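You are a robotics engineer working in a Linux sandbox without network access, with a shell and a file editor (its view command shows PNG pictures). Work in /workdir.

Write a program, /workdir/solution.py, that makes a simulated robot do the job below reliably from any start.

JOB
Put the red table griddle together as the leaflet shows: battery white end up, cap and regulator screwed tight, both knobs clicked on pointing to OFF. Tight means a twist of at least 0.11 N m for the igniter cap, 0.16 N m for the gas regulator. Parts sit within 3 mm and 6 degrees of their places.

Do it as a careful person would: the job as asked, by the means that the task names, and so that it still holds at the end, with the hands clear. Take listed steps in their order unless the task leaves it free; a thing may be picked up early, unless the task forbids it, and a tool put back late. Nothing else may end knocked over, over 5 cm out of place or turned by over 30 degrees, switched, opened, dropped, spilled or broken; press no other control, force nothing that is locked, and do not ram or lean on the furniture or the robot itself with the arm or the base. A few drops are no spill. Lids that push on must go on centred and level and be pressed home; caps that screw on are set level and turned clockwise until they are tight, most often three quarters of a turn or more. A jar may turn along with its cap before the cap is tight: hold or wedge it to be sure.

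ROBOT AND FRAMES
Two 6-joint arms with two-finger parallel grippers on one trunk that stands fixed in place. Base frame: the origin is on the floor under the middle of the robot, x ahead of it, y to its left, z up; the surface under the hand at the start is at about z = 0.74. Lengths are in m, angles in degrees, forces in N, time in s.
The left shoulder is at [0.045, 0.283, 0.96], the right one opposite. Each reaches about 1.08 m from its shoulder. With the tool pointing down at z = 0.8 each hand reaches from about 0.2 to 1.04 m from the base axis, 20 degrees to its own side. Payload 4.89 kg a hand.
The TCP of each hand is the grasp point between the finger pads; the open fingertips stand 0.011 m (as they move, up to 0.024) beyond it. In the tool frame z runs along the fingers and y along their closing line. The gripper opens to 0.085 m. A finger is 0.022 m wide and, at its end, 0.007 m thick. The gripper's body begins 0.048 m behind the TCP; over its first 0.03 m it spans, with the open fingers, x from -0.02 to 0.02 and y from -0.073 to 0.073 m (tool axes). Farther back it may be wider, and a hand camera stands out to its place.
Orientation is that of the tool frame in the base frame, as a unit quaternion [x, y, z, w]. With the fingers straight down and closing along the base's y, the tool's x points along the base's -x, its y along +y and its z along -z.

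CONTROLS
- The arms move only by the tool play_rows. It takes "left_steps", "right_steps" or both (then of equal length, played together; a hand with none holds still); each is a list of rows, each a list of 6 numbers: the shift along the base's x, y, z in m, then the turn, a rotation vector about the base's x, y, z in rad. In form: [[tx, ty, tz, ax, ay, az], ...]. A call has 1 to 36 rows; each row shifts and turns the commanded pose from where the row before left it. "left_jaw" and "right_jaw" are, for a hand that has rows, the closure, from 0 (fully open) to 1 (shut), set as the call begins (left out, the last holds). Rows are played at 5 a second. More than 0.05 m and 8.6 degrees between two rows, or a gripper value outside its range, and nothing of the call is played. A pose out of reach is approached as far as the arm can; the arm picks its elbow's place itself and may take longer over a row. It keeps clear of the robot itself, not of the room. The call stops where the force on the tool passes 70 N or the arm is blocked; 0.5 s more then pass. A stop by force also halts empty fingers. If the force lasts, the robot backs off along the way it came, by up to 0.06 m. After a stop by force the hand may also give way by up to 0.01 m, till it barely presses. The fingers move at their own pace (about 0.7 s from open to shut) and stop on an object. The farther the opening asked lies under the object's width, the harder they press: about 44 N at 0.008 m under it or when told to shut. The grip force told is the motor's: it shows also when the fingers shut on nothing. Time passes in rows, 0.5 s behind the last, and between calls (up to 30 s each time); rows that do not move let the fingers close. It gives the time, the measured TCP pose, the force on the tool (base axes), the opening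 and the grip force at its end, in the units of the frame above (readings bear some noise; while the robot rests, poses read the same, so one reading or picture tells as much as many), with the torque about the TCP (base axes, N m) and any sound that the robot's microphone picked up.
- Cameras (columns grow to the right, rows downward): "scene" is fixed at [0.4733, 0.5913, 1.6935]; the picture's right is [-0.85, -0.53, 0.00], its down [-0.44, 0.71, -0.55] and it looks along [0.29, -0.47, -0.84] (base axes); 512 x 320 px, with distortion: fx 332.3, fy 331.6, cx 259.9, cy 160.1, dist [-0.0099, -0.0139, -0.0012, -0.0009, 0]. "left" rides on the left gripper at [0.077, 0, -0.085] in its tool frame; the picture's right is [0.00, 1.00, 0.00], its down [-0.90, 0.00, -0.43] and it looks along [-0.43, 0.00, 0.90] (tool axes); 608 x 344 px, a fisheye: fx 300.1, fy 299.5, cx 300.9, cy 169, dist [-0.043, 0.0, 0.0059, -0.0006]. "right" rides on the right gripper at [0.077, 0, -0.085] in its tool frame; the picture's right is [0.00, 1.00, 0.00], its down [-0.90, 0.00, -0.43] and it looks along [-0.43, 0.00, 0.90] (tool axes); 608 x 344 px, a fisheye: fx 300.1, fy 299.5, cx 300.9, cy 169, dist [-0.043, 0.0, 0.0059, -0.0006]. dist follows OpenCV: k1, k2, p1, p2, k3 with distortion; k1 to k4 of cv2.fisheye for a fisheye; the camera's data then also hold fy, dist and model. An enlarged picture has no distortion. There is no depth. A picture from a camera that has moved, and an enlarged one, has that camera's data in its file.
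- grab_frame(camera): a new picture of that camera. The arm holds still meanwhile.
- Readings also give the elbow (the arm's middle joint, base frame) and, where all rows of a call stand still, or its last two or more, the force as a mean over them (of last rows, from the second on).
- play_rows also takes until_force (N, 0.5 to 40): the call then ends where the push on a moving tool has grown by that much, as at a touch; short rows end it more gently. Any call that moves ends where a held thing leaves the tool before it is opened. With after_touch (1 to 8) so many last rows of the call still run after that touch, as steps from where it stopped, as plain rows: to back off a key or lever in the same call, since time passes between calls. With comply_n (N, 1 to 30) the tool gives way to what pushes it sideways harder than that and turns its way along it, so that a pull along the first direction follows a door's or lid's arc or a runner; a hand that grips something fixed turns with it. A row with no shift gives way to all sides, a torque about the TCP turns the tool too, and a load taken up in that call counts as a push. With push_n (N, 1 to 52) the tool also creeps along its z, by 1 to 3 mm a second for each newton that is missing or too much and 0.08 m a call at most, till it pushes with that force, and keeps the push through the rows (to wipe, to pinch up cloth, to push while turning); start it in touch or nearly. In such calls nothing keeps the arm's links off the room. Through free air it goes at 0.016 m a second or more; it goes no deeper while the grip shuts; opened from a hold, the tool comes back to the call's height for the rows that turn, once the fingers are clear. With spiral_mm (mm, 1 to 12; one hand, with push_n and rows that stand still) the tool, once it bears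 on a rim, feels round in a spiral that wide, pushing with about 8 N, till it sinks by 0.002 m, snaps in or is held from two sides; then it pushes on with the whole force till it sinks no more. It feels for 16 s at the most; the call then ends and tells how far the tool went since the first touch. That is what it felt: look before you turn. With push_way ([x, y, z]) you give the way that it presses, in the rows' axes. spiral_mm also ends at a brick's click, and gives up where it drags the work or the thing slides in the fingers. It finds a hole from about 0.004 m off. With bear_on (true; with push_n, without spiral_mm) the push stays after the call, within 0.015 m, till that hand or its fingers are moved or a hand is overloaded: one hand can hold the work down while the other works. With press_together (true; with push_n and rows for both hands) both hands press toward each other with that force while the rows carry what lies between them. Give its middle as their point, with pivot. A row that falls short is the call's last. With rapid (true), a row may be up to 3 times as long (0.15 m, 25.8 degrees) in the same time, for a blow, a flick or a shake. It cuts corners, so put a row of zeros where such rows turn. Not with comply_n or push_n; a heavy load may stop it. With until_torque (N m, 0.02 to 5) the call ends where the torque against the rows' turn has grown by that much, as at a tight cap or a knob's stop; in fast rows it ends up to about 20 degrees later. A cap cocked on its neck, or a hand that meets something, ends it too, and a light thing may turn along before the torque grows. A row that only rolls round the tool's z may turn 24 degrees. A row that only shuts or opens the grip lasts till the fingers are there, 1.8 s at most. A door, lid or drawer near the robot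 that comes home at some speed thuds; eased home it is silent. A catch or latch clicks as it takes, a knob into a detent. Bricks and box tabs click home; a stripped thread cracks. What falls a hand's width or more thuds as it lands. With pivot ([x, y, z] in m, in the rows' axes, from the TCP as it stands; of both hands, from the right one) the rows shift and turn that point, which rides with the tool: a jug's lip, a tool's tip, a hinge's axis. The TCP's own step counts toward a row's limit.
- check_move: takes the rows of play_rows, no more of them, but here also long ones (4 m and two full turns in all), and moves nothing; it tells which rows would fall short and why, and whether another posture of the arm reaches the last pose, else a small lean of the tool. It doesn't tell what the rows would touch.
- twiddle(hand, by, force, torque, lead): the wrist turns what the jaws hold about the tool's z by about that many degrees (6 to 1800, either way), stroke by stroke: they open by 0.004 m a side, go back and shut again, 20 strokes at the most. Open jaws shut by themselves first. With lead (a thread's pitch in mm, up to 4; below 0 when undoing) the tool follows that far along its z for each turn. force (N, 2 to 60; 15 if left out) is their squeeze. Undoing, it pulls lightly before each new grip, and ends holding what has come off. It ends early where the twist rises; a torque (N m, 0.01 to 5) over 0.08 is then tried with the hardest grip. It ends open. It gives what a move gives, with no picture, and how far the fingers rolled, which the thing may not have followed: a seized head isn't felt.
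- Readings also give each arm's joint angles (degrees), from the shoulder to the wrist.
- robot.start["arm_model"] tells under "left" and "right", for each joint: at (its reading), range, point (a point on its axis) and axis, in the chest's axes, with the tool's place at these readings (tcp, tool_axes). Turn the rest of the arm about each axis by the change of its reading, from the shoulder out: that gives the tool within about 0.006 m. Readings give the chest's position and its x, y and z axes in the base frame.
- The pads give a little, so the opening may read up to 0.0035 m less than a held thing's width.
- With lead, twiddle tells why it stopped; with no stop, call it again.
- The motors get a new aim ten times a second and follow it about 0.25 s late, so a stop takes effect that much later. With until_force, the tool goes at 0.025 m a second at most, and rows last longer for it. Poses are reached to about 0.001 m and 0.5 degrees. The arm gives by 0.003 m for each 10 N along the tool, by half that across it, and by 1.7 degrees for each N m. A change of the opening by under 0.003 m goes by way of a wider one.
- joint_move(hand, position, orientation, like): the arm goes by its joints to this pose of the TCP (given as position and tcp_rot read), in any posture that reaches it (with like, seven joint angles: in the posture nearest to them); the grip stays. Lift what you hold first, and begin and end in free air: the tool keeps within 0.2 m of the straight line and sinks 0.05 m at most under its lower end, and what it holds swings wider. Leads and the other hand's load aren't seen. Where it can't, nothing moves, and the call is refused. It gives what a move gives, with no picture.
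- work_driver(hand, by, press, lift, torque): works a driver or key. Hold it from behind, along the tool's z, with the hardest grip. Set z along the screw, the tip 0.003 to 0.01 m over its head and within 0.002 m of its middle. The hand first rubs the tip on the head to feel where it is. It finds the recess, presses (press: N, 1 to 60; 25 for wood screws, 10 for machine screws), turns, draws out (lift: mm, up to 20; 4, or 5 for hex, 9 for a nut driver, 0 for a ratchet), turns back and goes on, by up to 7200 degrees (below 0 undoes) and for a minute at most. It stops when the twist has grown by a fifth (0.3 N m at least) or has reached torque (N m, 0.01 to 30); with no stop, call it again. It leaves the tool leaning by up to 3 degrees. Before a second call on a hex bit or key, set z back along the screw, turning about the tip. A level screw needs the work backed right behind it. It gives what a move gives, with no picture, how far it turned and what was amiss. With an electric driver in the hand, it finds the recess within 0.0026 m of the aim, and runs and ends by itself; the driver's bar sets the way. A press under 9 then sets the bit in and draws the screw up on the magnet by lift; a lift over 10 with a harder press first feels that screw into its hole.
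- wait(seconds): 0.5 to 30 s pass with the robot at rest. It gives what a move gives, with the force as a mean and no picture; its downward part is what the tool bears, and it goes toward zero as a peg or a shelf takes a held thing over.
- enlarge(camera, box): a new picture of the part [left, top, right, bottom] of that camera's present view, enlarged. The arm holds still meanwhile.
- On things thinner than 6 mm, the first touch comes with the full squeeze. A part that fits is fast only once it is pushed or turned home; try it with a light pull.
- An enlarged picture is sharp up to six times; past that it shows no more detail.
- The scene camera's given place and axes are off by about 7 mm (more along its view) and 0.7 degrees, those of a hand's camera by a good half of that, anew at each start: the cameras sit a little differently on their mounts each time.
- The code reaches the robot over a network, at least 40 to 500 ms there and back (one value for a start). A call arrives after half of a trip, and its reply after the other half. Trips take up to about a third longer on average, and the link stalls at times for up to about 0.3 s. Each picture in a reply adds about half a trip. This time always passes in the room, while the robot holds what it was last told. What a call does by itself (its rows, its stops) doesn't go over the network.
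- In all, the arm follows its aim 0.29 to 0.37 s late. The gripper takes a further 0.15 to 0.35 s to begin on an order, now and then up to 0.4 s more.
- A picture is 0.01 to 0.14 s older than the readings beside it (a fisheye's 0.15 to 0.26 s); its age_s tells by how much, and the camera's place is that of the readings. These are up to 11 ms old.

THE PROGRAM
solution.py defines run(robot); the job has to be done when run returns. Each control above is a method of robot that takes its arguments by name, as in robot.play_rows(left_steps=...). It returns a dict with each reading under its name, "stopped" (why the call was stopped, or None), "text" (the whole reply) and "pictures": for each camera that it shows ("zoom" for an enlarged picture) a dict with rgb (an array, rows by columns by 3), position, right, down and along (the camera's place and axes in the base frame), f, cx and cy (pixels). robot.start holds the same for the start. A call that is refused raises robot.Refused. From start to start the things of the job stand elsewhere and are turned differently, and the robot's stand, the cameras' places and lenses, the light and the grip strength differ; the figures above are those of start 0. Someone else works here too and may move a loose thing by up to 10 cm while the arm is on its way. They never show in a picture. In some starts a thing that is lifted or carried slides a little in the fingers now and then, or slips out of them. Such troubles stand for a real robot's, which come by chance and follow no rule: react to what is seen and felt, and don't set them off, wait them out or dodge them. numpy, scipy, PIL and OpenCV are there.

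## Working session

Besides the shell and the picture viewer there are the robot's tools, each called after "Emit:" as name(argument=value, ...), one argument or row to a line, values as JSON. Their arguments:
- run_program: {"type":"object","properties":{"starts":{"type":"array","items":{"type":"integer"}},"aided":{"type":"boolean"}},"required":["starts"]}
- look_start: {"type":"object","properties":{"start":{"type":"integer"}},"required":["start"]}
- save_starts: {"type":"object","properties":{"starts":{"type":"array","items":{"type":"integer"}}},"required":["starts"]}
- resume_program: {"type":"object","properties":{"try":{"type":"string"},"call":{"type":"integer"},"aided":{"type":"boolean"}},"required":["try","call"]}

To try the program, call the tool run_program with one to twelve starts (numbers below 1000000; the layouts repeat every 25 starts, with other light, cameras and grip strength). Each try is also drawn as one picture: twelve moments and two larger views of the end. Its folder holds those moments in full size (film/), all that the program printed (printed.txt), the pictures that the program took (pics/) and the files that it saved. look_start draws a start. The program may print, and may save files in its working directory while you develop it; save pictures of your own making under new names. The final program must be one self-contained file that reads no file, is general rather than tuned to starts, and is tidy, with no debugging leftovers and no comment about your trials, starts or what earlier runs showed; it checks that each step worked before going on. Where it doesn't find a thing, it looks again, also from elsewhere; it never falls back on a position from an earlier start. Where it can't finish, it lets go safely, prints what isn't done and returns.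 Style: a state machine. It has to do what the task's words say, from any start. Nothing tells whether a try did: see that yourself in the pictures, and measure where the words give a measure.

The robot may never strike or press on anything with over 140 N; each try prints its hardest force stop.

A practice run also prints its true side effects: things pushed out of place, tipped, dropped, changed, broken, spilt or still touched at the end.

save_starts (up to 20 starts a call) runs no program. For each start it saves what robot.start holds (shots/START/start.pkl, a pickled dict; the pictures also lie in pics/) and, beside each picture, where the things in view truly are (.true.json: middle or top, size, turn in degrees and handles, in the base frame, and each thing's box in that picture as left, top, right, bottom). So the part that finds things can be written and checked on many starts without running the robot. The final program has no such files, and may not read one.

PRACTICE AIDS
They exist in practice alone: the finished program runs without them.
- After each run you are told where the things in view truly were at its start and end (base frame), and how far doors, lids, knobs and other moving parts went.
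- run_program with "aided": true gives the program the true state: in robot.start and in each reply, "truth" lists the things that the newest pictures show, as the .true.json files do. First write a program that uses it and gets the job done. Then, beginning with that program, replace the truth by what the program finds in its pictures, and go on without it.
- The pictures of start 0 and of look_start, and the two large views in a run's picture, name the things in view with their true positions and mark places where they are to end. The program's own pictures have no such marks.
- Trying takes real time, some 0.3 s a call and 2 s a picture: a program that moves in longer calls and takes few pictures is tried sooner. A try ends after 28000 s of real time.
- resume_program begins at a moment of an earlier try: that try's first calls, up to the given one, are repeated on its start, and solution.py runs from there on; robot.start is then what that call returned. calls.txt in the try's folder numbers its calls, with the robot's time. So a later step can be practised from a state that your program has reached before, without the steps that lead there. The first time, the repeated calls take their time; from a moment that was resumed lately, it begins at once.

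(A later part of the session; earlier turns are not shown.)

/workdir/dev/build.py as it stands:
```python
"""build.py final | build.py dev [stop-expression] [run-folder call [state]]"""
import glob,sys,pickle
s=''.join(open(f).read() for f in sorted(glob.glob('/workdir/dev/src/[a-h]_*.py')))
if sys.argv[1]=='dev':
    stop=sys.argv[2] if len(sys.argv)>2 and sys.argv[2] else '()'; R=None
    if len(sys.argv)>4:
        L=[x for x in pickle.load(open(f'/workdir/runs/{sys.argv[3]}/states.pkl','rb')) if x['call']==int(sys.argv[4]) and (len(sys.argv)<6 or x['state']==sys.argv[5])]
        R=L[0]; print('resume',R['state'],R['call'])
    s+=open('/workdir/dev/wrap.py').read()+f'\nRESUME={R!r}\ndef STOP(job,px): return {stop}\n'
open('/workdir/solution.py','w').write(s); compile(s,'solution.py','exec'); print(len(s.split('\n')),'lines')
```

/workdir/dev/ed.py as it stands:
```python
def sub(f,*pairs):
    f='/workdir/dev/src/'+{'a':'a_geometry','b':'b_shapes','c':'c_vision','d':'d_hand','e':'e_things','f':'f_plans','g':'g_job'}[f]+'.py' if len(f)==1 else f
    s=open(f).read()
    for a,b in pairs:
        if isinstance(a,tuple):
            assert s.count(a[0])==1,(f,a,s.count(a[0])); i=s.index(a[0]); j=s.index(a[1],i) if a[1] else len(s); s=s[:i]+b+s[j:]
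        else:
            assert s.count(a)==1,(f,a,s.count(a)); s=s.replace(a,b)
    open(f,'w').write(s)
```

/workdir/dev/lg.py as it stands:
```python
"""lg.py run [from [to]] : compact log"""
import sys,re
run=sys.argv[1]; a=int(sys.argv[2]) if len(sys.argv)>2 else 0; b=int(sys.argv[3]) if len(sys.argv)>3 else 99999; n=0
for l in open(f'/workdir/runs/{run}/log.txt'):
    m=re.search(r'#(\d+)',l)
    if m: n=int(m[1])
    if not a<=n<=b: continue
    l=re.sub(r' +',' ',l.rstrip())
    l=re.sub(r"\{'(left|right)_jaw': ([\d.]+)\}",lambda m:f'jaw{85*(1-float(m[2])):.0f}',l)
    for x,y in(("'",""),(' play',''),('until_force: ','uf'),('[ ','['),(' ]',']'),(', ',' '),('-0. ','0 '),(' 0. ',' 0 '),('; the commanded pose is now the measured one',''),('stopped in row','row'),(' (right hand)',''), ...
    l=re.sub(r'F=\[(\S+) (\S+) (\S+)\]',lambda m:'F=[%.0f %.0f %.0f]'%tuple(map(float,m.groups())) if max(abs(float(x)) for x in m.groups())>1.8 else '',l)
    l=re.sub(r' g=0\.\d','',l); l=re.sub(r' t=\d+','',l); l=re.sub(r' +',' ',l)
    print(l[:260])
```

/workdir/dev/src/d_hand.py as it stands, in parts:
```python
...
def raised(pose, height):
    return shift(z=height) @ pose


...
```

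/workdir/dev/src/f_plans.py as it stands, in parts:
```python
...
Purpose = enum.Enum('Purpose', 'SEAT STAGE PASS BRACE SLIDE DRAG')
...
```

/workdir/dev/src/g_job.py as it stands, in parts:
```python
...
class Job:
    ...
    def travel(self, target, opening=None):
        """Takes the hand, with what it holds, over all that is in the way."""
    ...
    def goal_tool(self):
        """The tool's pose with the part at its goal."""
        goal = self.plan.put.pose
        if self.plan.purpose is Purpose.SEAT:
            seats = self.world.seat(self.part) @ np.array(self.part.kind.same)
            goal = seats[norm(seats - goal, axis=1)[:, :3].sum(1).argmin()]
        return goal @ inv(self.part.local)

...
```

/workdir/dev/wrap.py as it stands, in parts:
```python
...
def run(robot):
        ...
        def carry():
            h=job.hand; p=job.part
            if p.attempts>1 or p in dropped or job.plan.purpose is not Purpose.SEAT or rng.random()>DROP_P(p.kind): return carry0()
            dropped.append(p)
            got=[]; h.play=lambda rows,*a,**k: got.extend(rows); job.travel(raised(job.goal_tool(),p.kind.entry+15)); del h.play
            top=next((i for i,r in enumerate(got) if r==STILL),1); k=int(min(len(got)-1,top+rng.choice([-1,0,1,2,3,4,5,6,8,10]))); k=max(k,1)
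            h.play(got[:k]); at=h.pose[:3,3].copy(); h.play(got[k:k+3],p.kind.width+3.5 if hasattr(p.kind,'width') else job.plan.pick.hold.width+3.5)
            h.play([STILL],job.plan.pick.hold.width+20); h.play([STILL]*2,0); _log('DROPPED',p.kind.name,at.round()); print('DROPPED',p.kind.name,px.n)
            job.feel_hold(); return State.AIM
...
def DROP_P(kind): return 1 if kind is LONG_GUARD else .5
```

Emit:
run_program(
  starts=[75,77,78,80],
  aided=true,
)

```text
start 75: the program ran to its end; ended at 140 s after 63 calls; force stops 0; side effects: tg right is still touched; picture: runs/028_start75/film.png
truly, at the start (base frame, m): table griddle body middle [0.84, 0.076, 0.781], turned -87.0 degrees; burner tube middle [0.78, -0.115, 0.749], turned -90.0 degrees; burner tube middle [0.774, -0.185, 0.749], turned -92.0 degrees; igniter battery middle [0.899, -0.192, 0.771], turned -94.0 degrees; short wind guard middle [0.886, 0.366, 0.772], turned -93.0 degrees; short wind guard middle [0.926, 0.364, 0.772], turned -93.0 degrees; long wind guard middle [0.966, 0.361, 0.772], turned -93.0 degrees; drip cup middle [1.0, -0.214, 0.76], turned -90.0 degrees; small cooking plate middle [0.736, 0.441, 0.759], turned -93.0 degrees; control knob middle [0.787, -0.248, 0.75], turned -86.0 degrees; control knob middle [0.731, -0.345, 0.75], turned -88.0 degrees; igniter cap middle [0.94, -0.247, 0.75], turned -98.0 degrees; gas regulator middle [0.937, -0.323, 0.765], turned -85.0 degrees; battery holder middle [0.899, -0.192, 0.75], turned -94.0 degrees
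truly, at the end (base frame, m): table griddle body middle [0.793, 0.074, 0.781], turned -87.0 degrees; burner tube middle [0.78, -0.115, 0.749], turned -90.0 degrees; burner tube middle [0.774, -0.185, 0.749], turned -92.0 degrees; igniter battery middle [0.899, -0.192, 0.771], turned -94.0 degrees; short wind guard middle [0.867, 0.367, 0.772], turned -93.0 degrees; short wind guard middle [0.907, 0.365, 0.772], turned -93.0 degrees; long wind guard middle [0.899, 0.115, 0.8], turned -87.0 degrees; drip cup middle [1.0, -0.214, 0.76], turned -90.0 degrees; small cooking plate middle [0.736, 0.441, 0.759], turned -93.0 degrees; control knob middle [0.787, -0.248, 0.75], turned -86.0 degrees; control knob middle [0.731, -0.345, 0.75], turned -88.0 degrees; igniter cap middle [0.94, -0.247, 0.75], turned -98.0 degrees; gas regulator middle [0.937, -0.323, 0.765], turned -85.0 degrees; guard block middle [0.907, 0.365, 0.75], turned -93.0 degrees; leaflet middle [1.163, 0.183, 0.873], turned -88.0 degrees; orange napkin middle [0.725, -0.641, 0.746]
# 63 CARRY: the left hand fell short: out of reach
# 63 RECOVER: Can't get local object 'run.<locals>.carry.<locals>.<lambda>'
# 63 RECOVER: Can't get local object 'run.<locals>.carry.<locals>.<lambda>'
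# 63 RECOVER: Can't get local object 'run.<locals>.carry.<locals>.<lambda>'
# 63 RECOVER: Can't get local object 'run.<locals>.carry.<locals>.<lambda>'
# 63 RECOVER: Can't get local object 'run.<locals>.carry.<locals>.<lambda>'
# 63 RECOVER: Can't get local object 'run.<locals>.carry.<locals>.<lambda>'
STOP at RECOVER 63
Not done: short guard, short guard
clock 139.9 calls 63 cpu 124

start 77: the program ran to its end; ended at 139 s after 62 calls; force stops 0; side effects: tg right is still touched; picture: runs/028_start77/film.png
truly, at the start (base frame, m): table griddle body middle [0.875, 0.084, 0.781], turned -88.0 degrees; burner tube middle [0.774, -0.122, 0.749], turned -94.0 degrees; burner tube middle [0.69, -0.175, 0.749], turned -90.0 degrees; igniter battery middle [0.929, -0.148, 0.771], turned -93.0 degrees; short wind guard middle [0.93, 0.368, 0.772], turned -80.0 degrees; short wind guard middle [0.969, 0.375, 0.772], turned -80.0 degrees; long wind guard middle [1.009, 0.382, 0.772], turned -80.0 degrees; drip cup middle [1.016, -0.238, 0.76], turned -59.0 degrees; small cooking plate middle [0.743, 0.463, 0.759], turned -92.0 degrees; control knob middle [0.751, -0.231, 0.75], turned -48.0 degrees; control knob middle [0.676, -0.289, 0.75], turned -137.0 degrees; igniter cap middle [0.91, -0.229, 0.75], turned -88.0 degrees; gas regulator middle [0.847, -0.36, 0.765], turned -89.0 degrees; orange napkin middle [0.725, -0.641, 0.746]; battery holder middle [0.929, -0.148, 0.75], turned -93.0 degrees
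truly, at the end (base frame, m): table griddle body middle [0.798, 0.083, 0.781], turned -89.0 degrees; burner tube middle [0.774, -0.122, 0.749], turned -94.0 degrees; burner tube middle [0.69, -0.175, 0.749], turned -90.0 degrees; igniter battery middle [0.929, -0.148, 0.771], turned -93.0 degrees; short wind guard middle [0.877, 0.358, 0.772], turned -80.0 degrees; short wind guard middle [0.916, 0.365, 0.772], turned -80.0 degrees; long wind guard middle [0.904, 0.121, 0.8], turned -89.0 degrees; drip cup middle [1.016, -0.238, 0.76], turned -59.0 degrees; small cooking plate middle [0.743, 0.463, 0.759], turned -92.0 degrees; control knob middle [0.751, -0.231, 0.75], turned -48.0 degrees; control knob middle [0.676, -0.289, 0.75], turned -137.0 degrees; igniter cap middle [0.91, -0.229, 0.75], turned -88.0 degrees; gas regulator middle [0.847, -0.36, 0.765], turned -89.0 degrees; guard block middle [0.917, 0.365, 0.75], turned -80.0 degrees; orange napkin middle [0.725, -0.641, 0.746]; leaflet middle [1.161, 0.077, 0.873], turned -89.0 degrees
# 62 CARRY: the left hand fell short: out of reach
# 62 RECOVER: Can't get local object 'run.<locals>.carry.<locals>.<lambda>'
# 62 RECOVER: Can't get local object 'run.<locals>.carry.<locals>.<lambda>'
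# 62 RECOVER: Can't get local object 'run.<locals>.carry.<locals>.<lambda>'
# 62 RECOVER: Can't get local object 'run.<locals>.carry.<locals>.<lambda>'
# 62 RECOVER: Can't get local object 'run.<locals>.carry.<locals>.<lambda>'
# 62 RECOVER: Can't get local object 'run.<locals>.carry.<locals>.<lambda>'
STOP at RECOVER 62
Not done: short guard, short guard
clock 138.9 calls 62 cpu 123

start 78: the program ran to its end; ended at 134 s after 63 calls; force stops 0; side effects: tg right is still touched; picture: runs/028_start78/film.png
truly, at the start (base frame, m): table griddle body middle [0.859, 0.101, 0.781], turned -87.0 degrees; burner tube middle [0.727, -0.089, 0.749], turned -87.0 degrees; burner tube middle [0.72, -0.152, 0.749], turned -93.0 degrees; igniter battery middle [0.901, -0.153, 0.771], turned -66.0 degrees; short wind guard middle [0.938, 0.428, 0.772], turned -96.0 degrees; short wind guard middle [0.978, 0.424, 0.772], turned -96.0 degrees; long wind guard middle [1.018, 0.42, 0.772], turned -96.0 degrees; drip cup middle [1.023, -0.165, 0.76], turned -100.0 degrees; small cooking plate middle [0.735, 0.428, 0.759], turned -97.0 degrees; control knob middle [0.693, -0.213, 0.75], turned -56.0 degrees; control knob middle [0.774, -0.351, 0.75], turned -113.0 degrees; igniter cap middle [0.758, -0.267, 0.75], turned -115.0 degrees; gas regulator middle [0.867, -0.345, 0.765], turned -95.0 degrees; battery holder middle [0.901, -0.153, 0.75], turned -66.0 degrees
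truly, at the end (base frame, m): table griddle body middle [0.805, 0.099, 0.781], turned -87.0 degrees; burner tube middle [0.727, -0.089, 0.749], turned -87.0 degrees; burner tube middle [0.72, -0.152, 0.749], turned -93.0 degrees; igniter battery middle [0.901, -0.153, 0.771], turned -66.0 degrees; short wind guard middle [0.875, 0.433, 0.772], turned -96.0 degrees; short wind guard middle [0.916, 0.429, 0.772], turned -95.0 degrees; long wind guard middle [0.911, 0.139, 0.8], turned -87.0 degrees; drip cup middle [1.023, -0.165, 0.76], turned -100.0 degrees; small cooking plate middle [0.735, 0.428, 0.759], turned -97.0 degrees; control knob middle [0.693, -0.213, 0.75], turned -56.0 degrees; control knob middle [0.774, -0.351, 0.75], turned -113.0 degrees; igniter cap middle [0.758, -0.267, 0.75], turned -115.0 degrees; gas regulator middle [0.867, -0.345, 0.765], turned -95.0 degrees; guard block middle [0.915, 0.429, 0.75], turned -96.0 degrees; orange napkin middle [0.725, -0.641, 0.746]; leaflet middle [1.166, 0.078, 0.873], turned -91.0 degrees
# 63 CARRY: the left hand fell short: out of reach
# 63 RECOVER: Can't get local object 'run.<locals>.carry.<locals>.<lambda>'
# 63 RECOVER: Can't get local object 'run.<locals>.carry.<locals>.<lambda>'
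# 63 RECOVER: Can't get local object 'run.<locals>.carry.<locals>.<lambda>'
# 63 RECOVER: Can't get local object 'run.<locals>.carry.<locals>.<lambda>'
# 63 RECOVER: Can't get local object 'run.<locals>.carry.<locals>.<lambda>'
# 63 RECOVER: Can't get local object 'run.<locals>.carry.<locals>.<lambda>'
STOP at RECOVER 63
Not done: short guard, short guard
clock 134.1 calls 63 cpu 123

start 80: the program ran to its end; ended at 126 s after 54 calls; force stops 0; side effects: tg right is still touched; picture: runs/028_start80/film.png
truly, at the start (base frame, m): table griddle body middle [0.799, 0.092, 0.781], turned -91.0 degrees; burner tube middle [0.763, -0.119, 0.749], turned -89.0 degrees; burner tube middle [0.758, -0.172, 0.749], turned -89.0 degrees; igniter battery middle [0.907, -0.187, 0.771], turned -94.0 degrees; short wind guard middle [0.922, 0.411, 0.772], turned -103.0 degrees; short wind guard middle [0.961, 0.403, 0.772], turned -103.0 degrees; long wind guard middle [1.001, 0.394, 0.772], turned -103.0 degrees; drip cup middle [0.999, -0.168, 0.76], turned -73.0 degrees; small cooking plate middle [0.74, 0.437, 0.759], turned -92.0 degrees; control knob middle [0.755, -0.24, 0.75], turned -38.0 degrees; control knob middle [0.643, -0.231, 0.75], turned -110.0 degrees; igniter cap middle [0.848, -0.24, 0.75], turned -113.0 degrees; gas regulator middle [0.862, -0.324, 0.765], turned -107.0 degrees
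truly, at the end (base frame, m): table griddle body middle [0.799, 0.092, 0.781], turned -91.0 degrees; burner tube middle [0.763, -0.119, 0.749], turned -89.0 degrees; burner tube middle [0.758, -0.172, 0.749], turned -89.0 degrees; igniter battery middle [0.907, -0.187, 0.771], turned -94.0 degrees; short wind guard middle [0.879, 0.421, 0.772], turned -102.0 degrees; short wind guard middle [0.918, 0.413, 0.772], turned -102.0 degrees; long wind guard middle [0.906, 0.126, 0.8], turned 89.0 degrees; drip cup middle [0.999, -0.168, 0.76], turned -73.0 degrees; small cooking plate middle [0.74, 0.437, 0.759], turned -92.0 degrees; control knob middle [0.755, -0.24, 0.75], turned -38.0 degrees; control knob middle [0.643, -0.231, 0.75], turned -110.0 degrees; igniter cap middle [0.848, -0.24, 0.75], turned -113.0 degrees; gas regulator middle [0.862, -0.324, 0.765], turned -107.0 degrees; guard block middle [0.918, 0.413, 0.75], turned -102.0 degrees; orange napkin middle [0.725, -0.641, 0.746]; leaflet middle [1.144, 0.025, 0.873], turned -90.0 degrees
# 54 CARRY: the left hand fell short: out of reach
# 54 RECOVER: Can't get local object 'run.<locals>.carry.<locals>.<lambda>'
# 54 RECOVER: Can't get local object 'run.<locals>.carry.<locals>.<lambda>'
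# 54 RECOVER: Can't get local object 'run.<locals>.carry.<locals>.<lambda>'
# 54 RECOVER: Can't get local object 'run.<locals>.carry.<locals>.<lambda>'
# 54 RECOVER: Can't get local object 'run.<locals>.carry.<locals>.<lambda>'
# 54 RECOVER: Can't get local object 'run.<locals>.carry.<locals>.<lambda>'
STOP at RECOVER 54
Not done: short guard, short guard
clock 126.2 calls 54 cpu 121
```

```bash
cd /workdir/dev; python - <<'E'
from ed import sub
sub('/workdir/dev/wrap.py',
("if p.attempts>1 or p in dropped or job.plan.purpose is not Purpose.SEAT or rng.random()>DROP_P(p.kind): return carry0()\n            dropped.append(p)",
 "if p in dropped or job.helper or job.plan.purpose is not Purpose.SEAT: return carry0()\n            dropped.append(p)\n            if rng.random()>DROP_P(p.kind): return carry0()"),
("h.play=lambda rows,*a,**k: got.extend(rows); job.travel(raised(job.goal_tool(),p.kind.entry+15)); del h.play","h.play=lambda rows,*a,**k: got.extend(rows); h.go=h.move; job.travel(raised(job.goal_tool(),p.kind.entry+15)); del h.play,h.go"))
E
grep -n "DROP" -A12 wrap.py | sed -n 1,16p | cut -c1-220; python build.py dev "list(State.__members__) if job.troubles>6 or px.n>520 else (('ONLY',7,8,9),'SKEW','DROP')"
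```

```text
101:    if 'DROP' in STOP(job,px):
102-        # practice only: let a part fall on the way now and then, to exercise the recovery
103-        rng=np.random.default_rng(int(abs(px.start['left_position'][0])*1e4)+px.n); carry0=job.carry; dropped=[]
104-        def carry():
105-            h=job.hand; p=job.part
106-            if p in dropped or job.helper or job.plan.purpose is not Purpose.SEAT: return carry0()
107-            dropped.append(p)
108:            if rng.random()>DROP_P(p.kind): return carry0()
109-            got=[]; h.play=lambda rows,*a,**k: got.extend(rows); h.go=h.move; job.travel(raised(job.goal_tool(),p.kind.entry+15)); del h.play,h.go
110-            top=next((i for i,r in enumerate(got) if r==STILL),1); k=int(min(len(got)-1,top+rng.choice([-1,0,1,2,3,4,5,6,8,10]))); k=max(k,1)
111-            h.play(got[:k]); at=h.pose[:3,3].copy(); h.play(got[k:k+3],p.kind.width+3.5 if hasattr(p.kind,'width') else job.plan.pick.hold.width+3.5)
112:            h.play([STILL],job.plan.pick.hold.width+20); h.play([STILL]*2,0); _log('DROPPED',p.kind.name,at.round()); print('DROPPED',p.kind.name,px.n)
113-            job.feel_hold(); return State.AIM
114-        job.carry=carry
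115-    only=[x for x in STOP(job,px) if isinstance(x,tuple) and x[0]=='ONLY']
116-    if only:
2353 lines
```

Emit:
run_program(
  starts=[75,77,78,80],
  aided=true,
)

```text
start 75: the program ran to its end; ended at 459 s after 127 calls; force stops 0; side effects: none; picture: runs/029_start75/film.png
truly, at the start (base frame, m): table griddle body middle [0.84, 0.076, 0.781], turned -87.0 degrees; burner tube middle [0.78, -0.115, 0.749], turned -90.0 degrees; burner tube middle [0.774, -0.185, 0.749], turned -92.0 degrees; igniter battery middle [0.899, -0.192, 0.771], turned -94.0 degrees; short wind guard middle [0.886, 0.366, 0.772], turned -93.0 degrees; short wind guard middle [0.926, 0.364, 0.772], turned -93.0 degrees; long wind guard middle [0.966, 0.361, 0.772], turned -93.0 degrees; drip cup middle [1.0, -0.214, 0.76], turned -90.0 degrees; small cooking plate middle [0.736, 0.441, 0.759], turned -93.0 degrees; control knob middle [0.787, -0.248, 0.75], turned -86.0 degrees; control knob middle [0.731, -0.345, 0.75], turned -88.0 degrees; igniter cap middle [0.94, -0.247, 0.75], turned -98.0 degrees; gas regulator middle [0.937, -0.323, 0.765], turned -85.0 degrees; battery holder middle [0.899, -0.192, 0.75], turned -94.0 degrees
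truly, at the end (base frame, m): table griddle body middle [0.796, 0.074, 0.781], turned -87.0 degrees; burner tube middle [0.78, -0.115, 0.749], turned -90.0 degrees; burner tube middle [0.774, -0.185, 0.749], turned -92.0 degrees; igniter battery middle [0.899, -0.192, 0.771], turned -94.0 degrees; short wind guard middle [0.866, 0.366, 0.772], turned -93.0 degrees; short wind guard middle [0.904, 0.365, 0.772], turned -93.0 degrees; long wind guard middle [0.945, 0.363, 0.772], turned -93.0 degrees; drip cup middle [1.0, -0.214, 0.76], turned -90.0 degrees; small cooking plate middle [0.736, 0.441, 0.759], turned -93.0 degrees; control knob middle [0.787, -0.248, 0.75], turned -86.0 degrees; control knob middle [0.731, -0.345, 0.75], turned -88.0 degrees; igniter cap middle [0.94, -0.247, 0.75], turned -98.0 degrees; gas regulator middle [0.937, -0.323, 0.765], turned -85.0 degrees; orange napkin middle [0.725, -0.641, 0.746]; folded grey t-shirt middle [0.443, 0.774, 0.771], turned 1.0 degrees; folded grey t-shirt middle [0.439, 0.783, 0.75], turned -1.0 degrees
DROPPED long guard 50
# 50 CARRY: the long guard is not in the fingers as it should be
Not done: long guard, short guard, short guard
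clock 458.7 calls 127 cpu 410

start 77: the program ran to its end; ended at 1148 s after 310 calls; force stops 0; side effects: none; picture: runs/029_start77/film.png
truly, at the start (base frame, m): table griddle body middle [0.875, 0.084, 0.781], turned -88.0 degrees; burner tube middle [0.774, -0.122, 0.749], turned -94.0 degrees; burner tube middle [0.69, -0.175, 0.749], turned -90.0 degrees; igniter battery middle [0.929, -0.148, 0.771], turned -93.0 degrees; short wind guard middle [0.93, 0.368, 0.772], turned -80.0 degrees; short wind guard middle [0.969, 0.375, 0.772], turned -80.0 degrees; long wind guard middle [1.009, 0.382, 0.772], turned -80.0 degrees; drip cup middle [1.016, -0.238, 0.76], turned -59.0 degrees; small cooking plate middle [0.743, 0.463, 0.759], turned -92.0 degrees; control knob middle [0.751, -0.231, 0.75], turned -48.0 degrees; control knob middle [0.676, -0.289, 0.75], turned -137.0 degrees; igniter cap middle [0.91, -0.229, 0.75], turned -88.0 degrees; gas regulator middle [0.847, -0.36, 0.765], turned -89.0 degrees; orange napkin middle [0.725, -0.641, 0.746]; battery holder middle [0.929, -0.148, 0.75], turned -93.0 degrees
truly, at the end (base frame, m): table griddle body middle [0.796, 0.083, 0.781], turned -88.0 degrees; burner tube middle [0.774, -0.122, 0.749], turned -94.0 degrees; burner tube middle [0.69, -0.175, 0.749], turned -90.0 degrees; igniter battery middle [0.929, -0.148, 0.771], turned -93.0 degrees; short wind guard middle [0.875, 0.307, 0.741], turned -80.0 degrees; short wind guard middle [0.812, -0.063, 0.8], turned 2.0 degrees; long wind guard middle [0.902, 0.12, 0.8], turned -88.0 degrees; drip cup middle [1.016, -0.238, 0.76], turned -59.0 degrees; small cooking plate middle [0.743, 0.463, 0.759],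 turned -92.0 degrees; control knob middle [0.751, -0.231, 0.75], turned -48.0 degrees; control knob middle [0.676, -0.289, 0.75], turned -137.0 degrees; igniter cap middle [0.91, -0.229, 0.75], turned -88.0 degrees; gas regulator middle [0.847, -0.36, 0.765], turned -89.0 degrees; orange napkin middle [0.725, -0.641, 0.746]; folded grey t-shirt middle [0.443, 0.774, 0.771], turned 1.0 degrees; folded grey t-shirt middle [0.439, 0.783, 0.75], turned -1.0 degrees
DROPPED long guard 49
# 49 CARRY: the long guard is not in the fingers as it should be
DROPPED short guard 131
# 131 CARRY: the short guard is not in the fingers as it should be
Not done: short guard
clock 1148.1 calls 310 cpu 658

start 78: the program ran to its end; ended at 408 s after 106 calls; force stops 0; side effects: none; picture: runs/029_start78/film.png
truly, at the start (base frame, m): table griddle body middle [0.859, 0.101, 0.781], turned -87.0 degrees; burner tube middle [0.727, -0.089, 0.749], turned -87.0 degrees; burner tube middle [0.72, -0.152, 0.749], turned -93.0 degrees; igniter battery middle [0.901, -0.153, 0.771], turned -66.0 degrees; short wind guard middle [0.938, 0.428, 0.772], turned -96.0 degrees; short wind guard middle [0.978, 0.424, 0.772], turned -96.0 degrees; long wind guard middle [1.018, 0.42, 0.772], turned -96.0 degrees; drip cup middle [1.023, -0.165, 0.76], turned -100.0 degrees; small cooking plate middle [0.735, 0.428, 0.759], turned -97.0 degrees; control knob middle [0.693, -0.213, 0.75], turned -56.0 degrees; control knob middle [0.774, -0.351, 0.75], turned -113.0 degrees; igniter cap middle [0.758, -0.267, 0.75], turned -115.0 degrees; gas regulator middle [0.867, -0.345, 0.765], turned -95.0 degrees; battery holder middle [0.901, -0.153, 0.75], turned -66.0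 degrees
truly, at the end (base frame, m): table griddle body middle [0.804, 0.098, 0.781], turned -87.0 degrees; burner tube middle [0.727, -0.089, 0.749], turned -87.0 degrees; burner tube middle [0.72, -0.152, 0.749], turned -93.0 degrees; igniter battery middle [0.901, -0.153, 0.771], turned -66.0 degrees; short wind guard middle [0.875, 0.433, 0.772], turned -95.0 degrees; short wind guard middle [0.916, 0.43, 0.772], turned -95.0 degrees; long wind guard middle [1.0, 0.368, 0.741], turned -99.0 degrees; drip cup middle [1.023, -0.165, 0.76], turned -100.0 degrees; small cooking plate middle [0.735, 0.428, 0.759], turned -97.0 degrees; control knob middle [0.693, -0.213, 0.75], turned -56.0 degrees; control knob middle [0.774, -0.351, 0.75], turned -113.0 degrees; igniter cap middle [0.758, -0.267, 0.75], turned -115.0 degrees; gas regulator middle [0.867, -0.345, 0.765], turned -95.0 degrees; guard block middle [0.915, 0.43, 0.75], turned -95.0 degrees; leaflet middle [1.166, 0.078, 0.873], turned -91.0 degrees; orange napkin middle [0.725, -0.641, 0.746]
DROPPED long guard 50
# 50 CARRY: the long guard is not in the fingers as it should be
# 66 APPROACH: no way to take the long guard
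# 74 APPROACH: no way to take the long guard
# 82 APPROACH: no way to take the long guard
# 90 APPROACH: no way to take the long guard
# 98 APPROACH: no way to take the long guard
# 106 APPROACH: no way to take the long guard
STOP at RECOVER 106
Not done: long guard, short guard, short guard
clock 407.7 calls 106 cpu 544

start 80: the program ran to its end; ended at 468 s after 107 calls; force stops 0; side effects: none; picture: runs/029_start80/film.png
truly, at the start (base frame, m): table griddle body middle [0.799, 0.092, 0.781], turned -91.0 degrees; burner tube middle [0.763, -0.119, 0.749], turned -89.0 degrees; burner tube middle [0.758, -0.172, 0.749], turned -89.0 degrees; igniter battery middle [0.907, -0.187, 0.771], turned -94.0 degrees; short wind guard middle [0.922, 0.411, 0.772], turned -103.0 degrees; short wind guard middle [0.961, 0.403, 0.772], turned -103.0 degrees; long wind guard middle [1.001, 0.394, 0.772], turned -103.0 degrees; drip cup middle [0.999, -0.168, 0.76], turned -73.0 degrees; small cooking plate middle [0.74, 0.437, 0.759], turned -92.0 degrees; control knob middle [0.755, -0.24, 0.75], turned -38.0 degrees; control knob middle [0.643, -0.231, 0.75], turned -110.0 degrees; igniter cap middle [0.848, -0.24, 0.75], turned -113.0 degrees; gas regulator middle [0.862, -0.324, 0.765], turned -107.0 degrees
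truly, at the end (base frame, m): table griddle body middle [0.799, 0.092, 0.781], turned -91.0 degrees; burner tube middle [0.763, -0.119, 0.749], turned -89.0 degrees; burner tube middle [0.758, -0.172, 0.749], turned -89.0 degrees; igniter battery middle [0.907, -0.187, 0.771], turned -94.0 degrees; short wind guard middle [0.872, 0.421, 0.772], turned -98.0 degrees; short wind guard middle [0.913, 0.415, 0.772], turned -98.0 degrees; long wind guard middle [1.055, 0.346, 0.741], turned -108.0 degrees; drip cup middle [0.999, -0.168, 0.76], turned -73.0 degrees; small cooking plate middle [0.74, 0.437, 0.759], turned -92.0 degrees; control knob middle [0.755, -0.24, 0.75], turned -38.0 degrees; control knob middle [0.643, -0.231, 0.75], turned -110.0 degrees; igniter cap middle [0.848, -0.24, 0.75], turned -113.0 degrees; gas regulator middle [0.862, -0.324, 0.765], turned -107.0 degrees; guard block middle [0.913, 0.416, 0.75], turned -98.0 degrees; orange napkin middle [0.725, -0.641, 0.746]; leaflet middle [1.144, 0.025, 0.873], turned -90.0 degrees
DROPPED long guard 38
# 38 CARRY: the long guard is not in the fingers as it should be
# 67 APPROACH: no way to take the long guard
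# 75 APPROACH: no way to take the long guard
# 83 APPROACH: no way to take the long guard
# 91 APPROACH: no way to take the long guard
# 99 APPROACH: no way to take the long guard
# 107 APPROACH: no way to take the long guard
STOP at RECOVER 107
Not done: long guard, short guard, short guard
clock 467.4 calls 107 cpu 607
```

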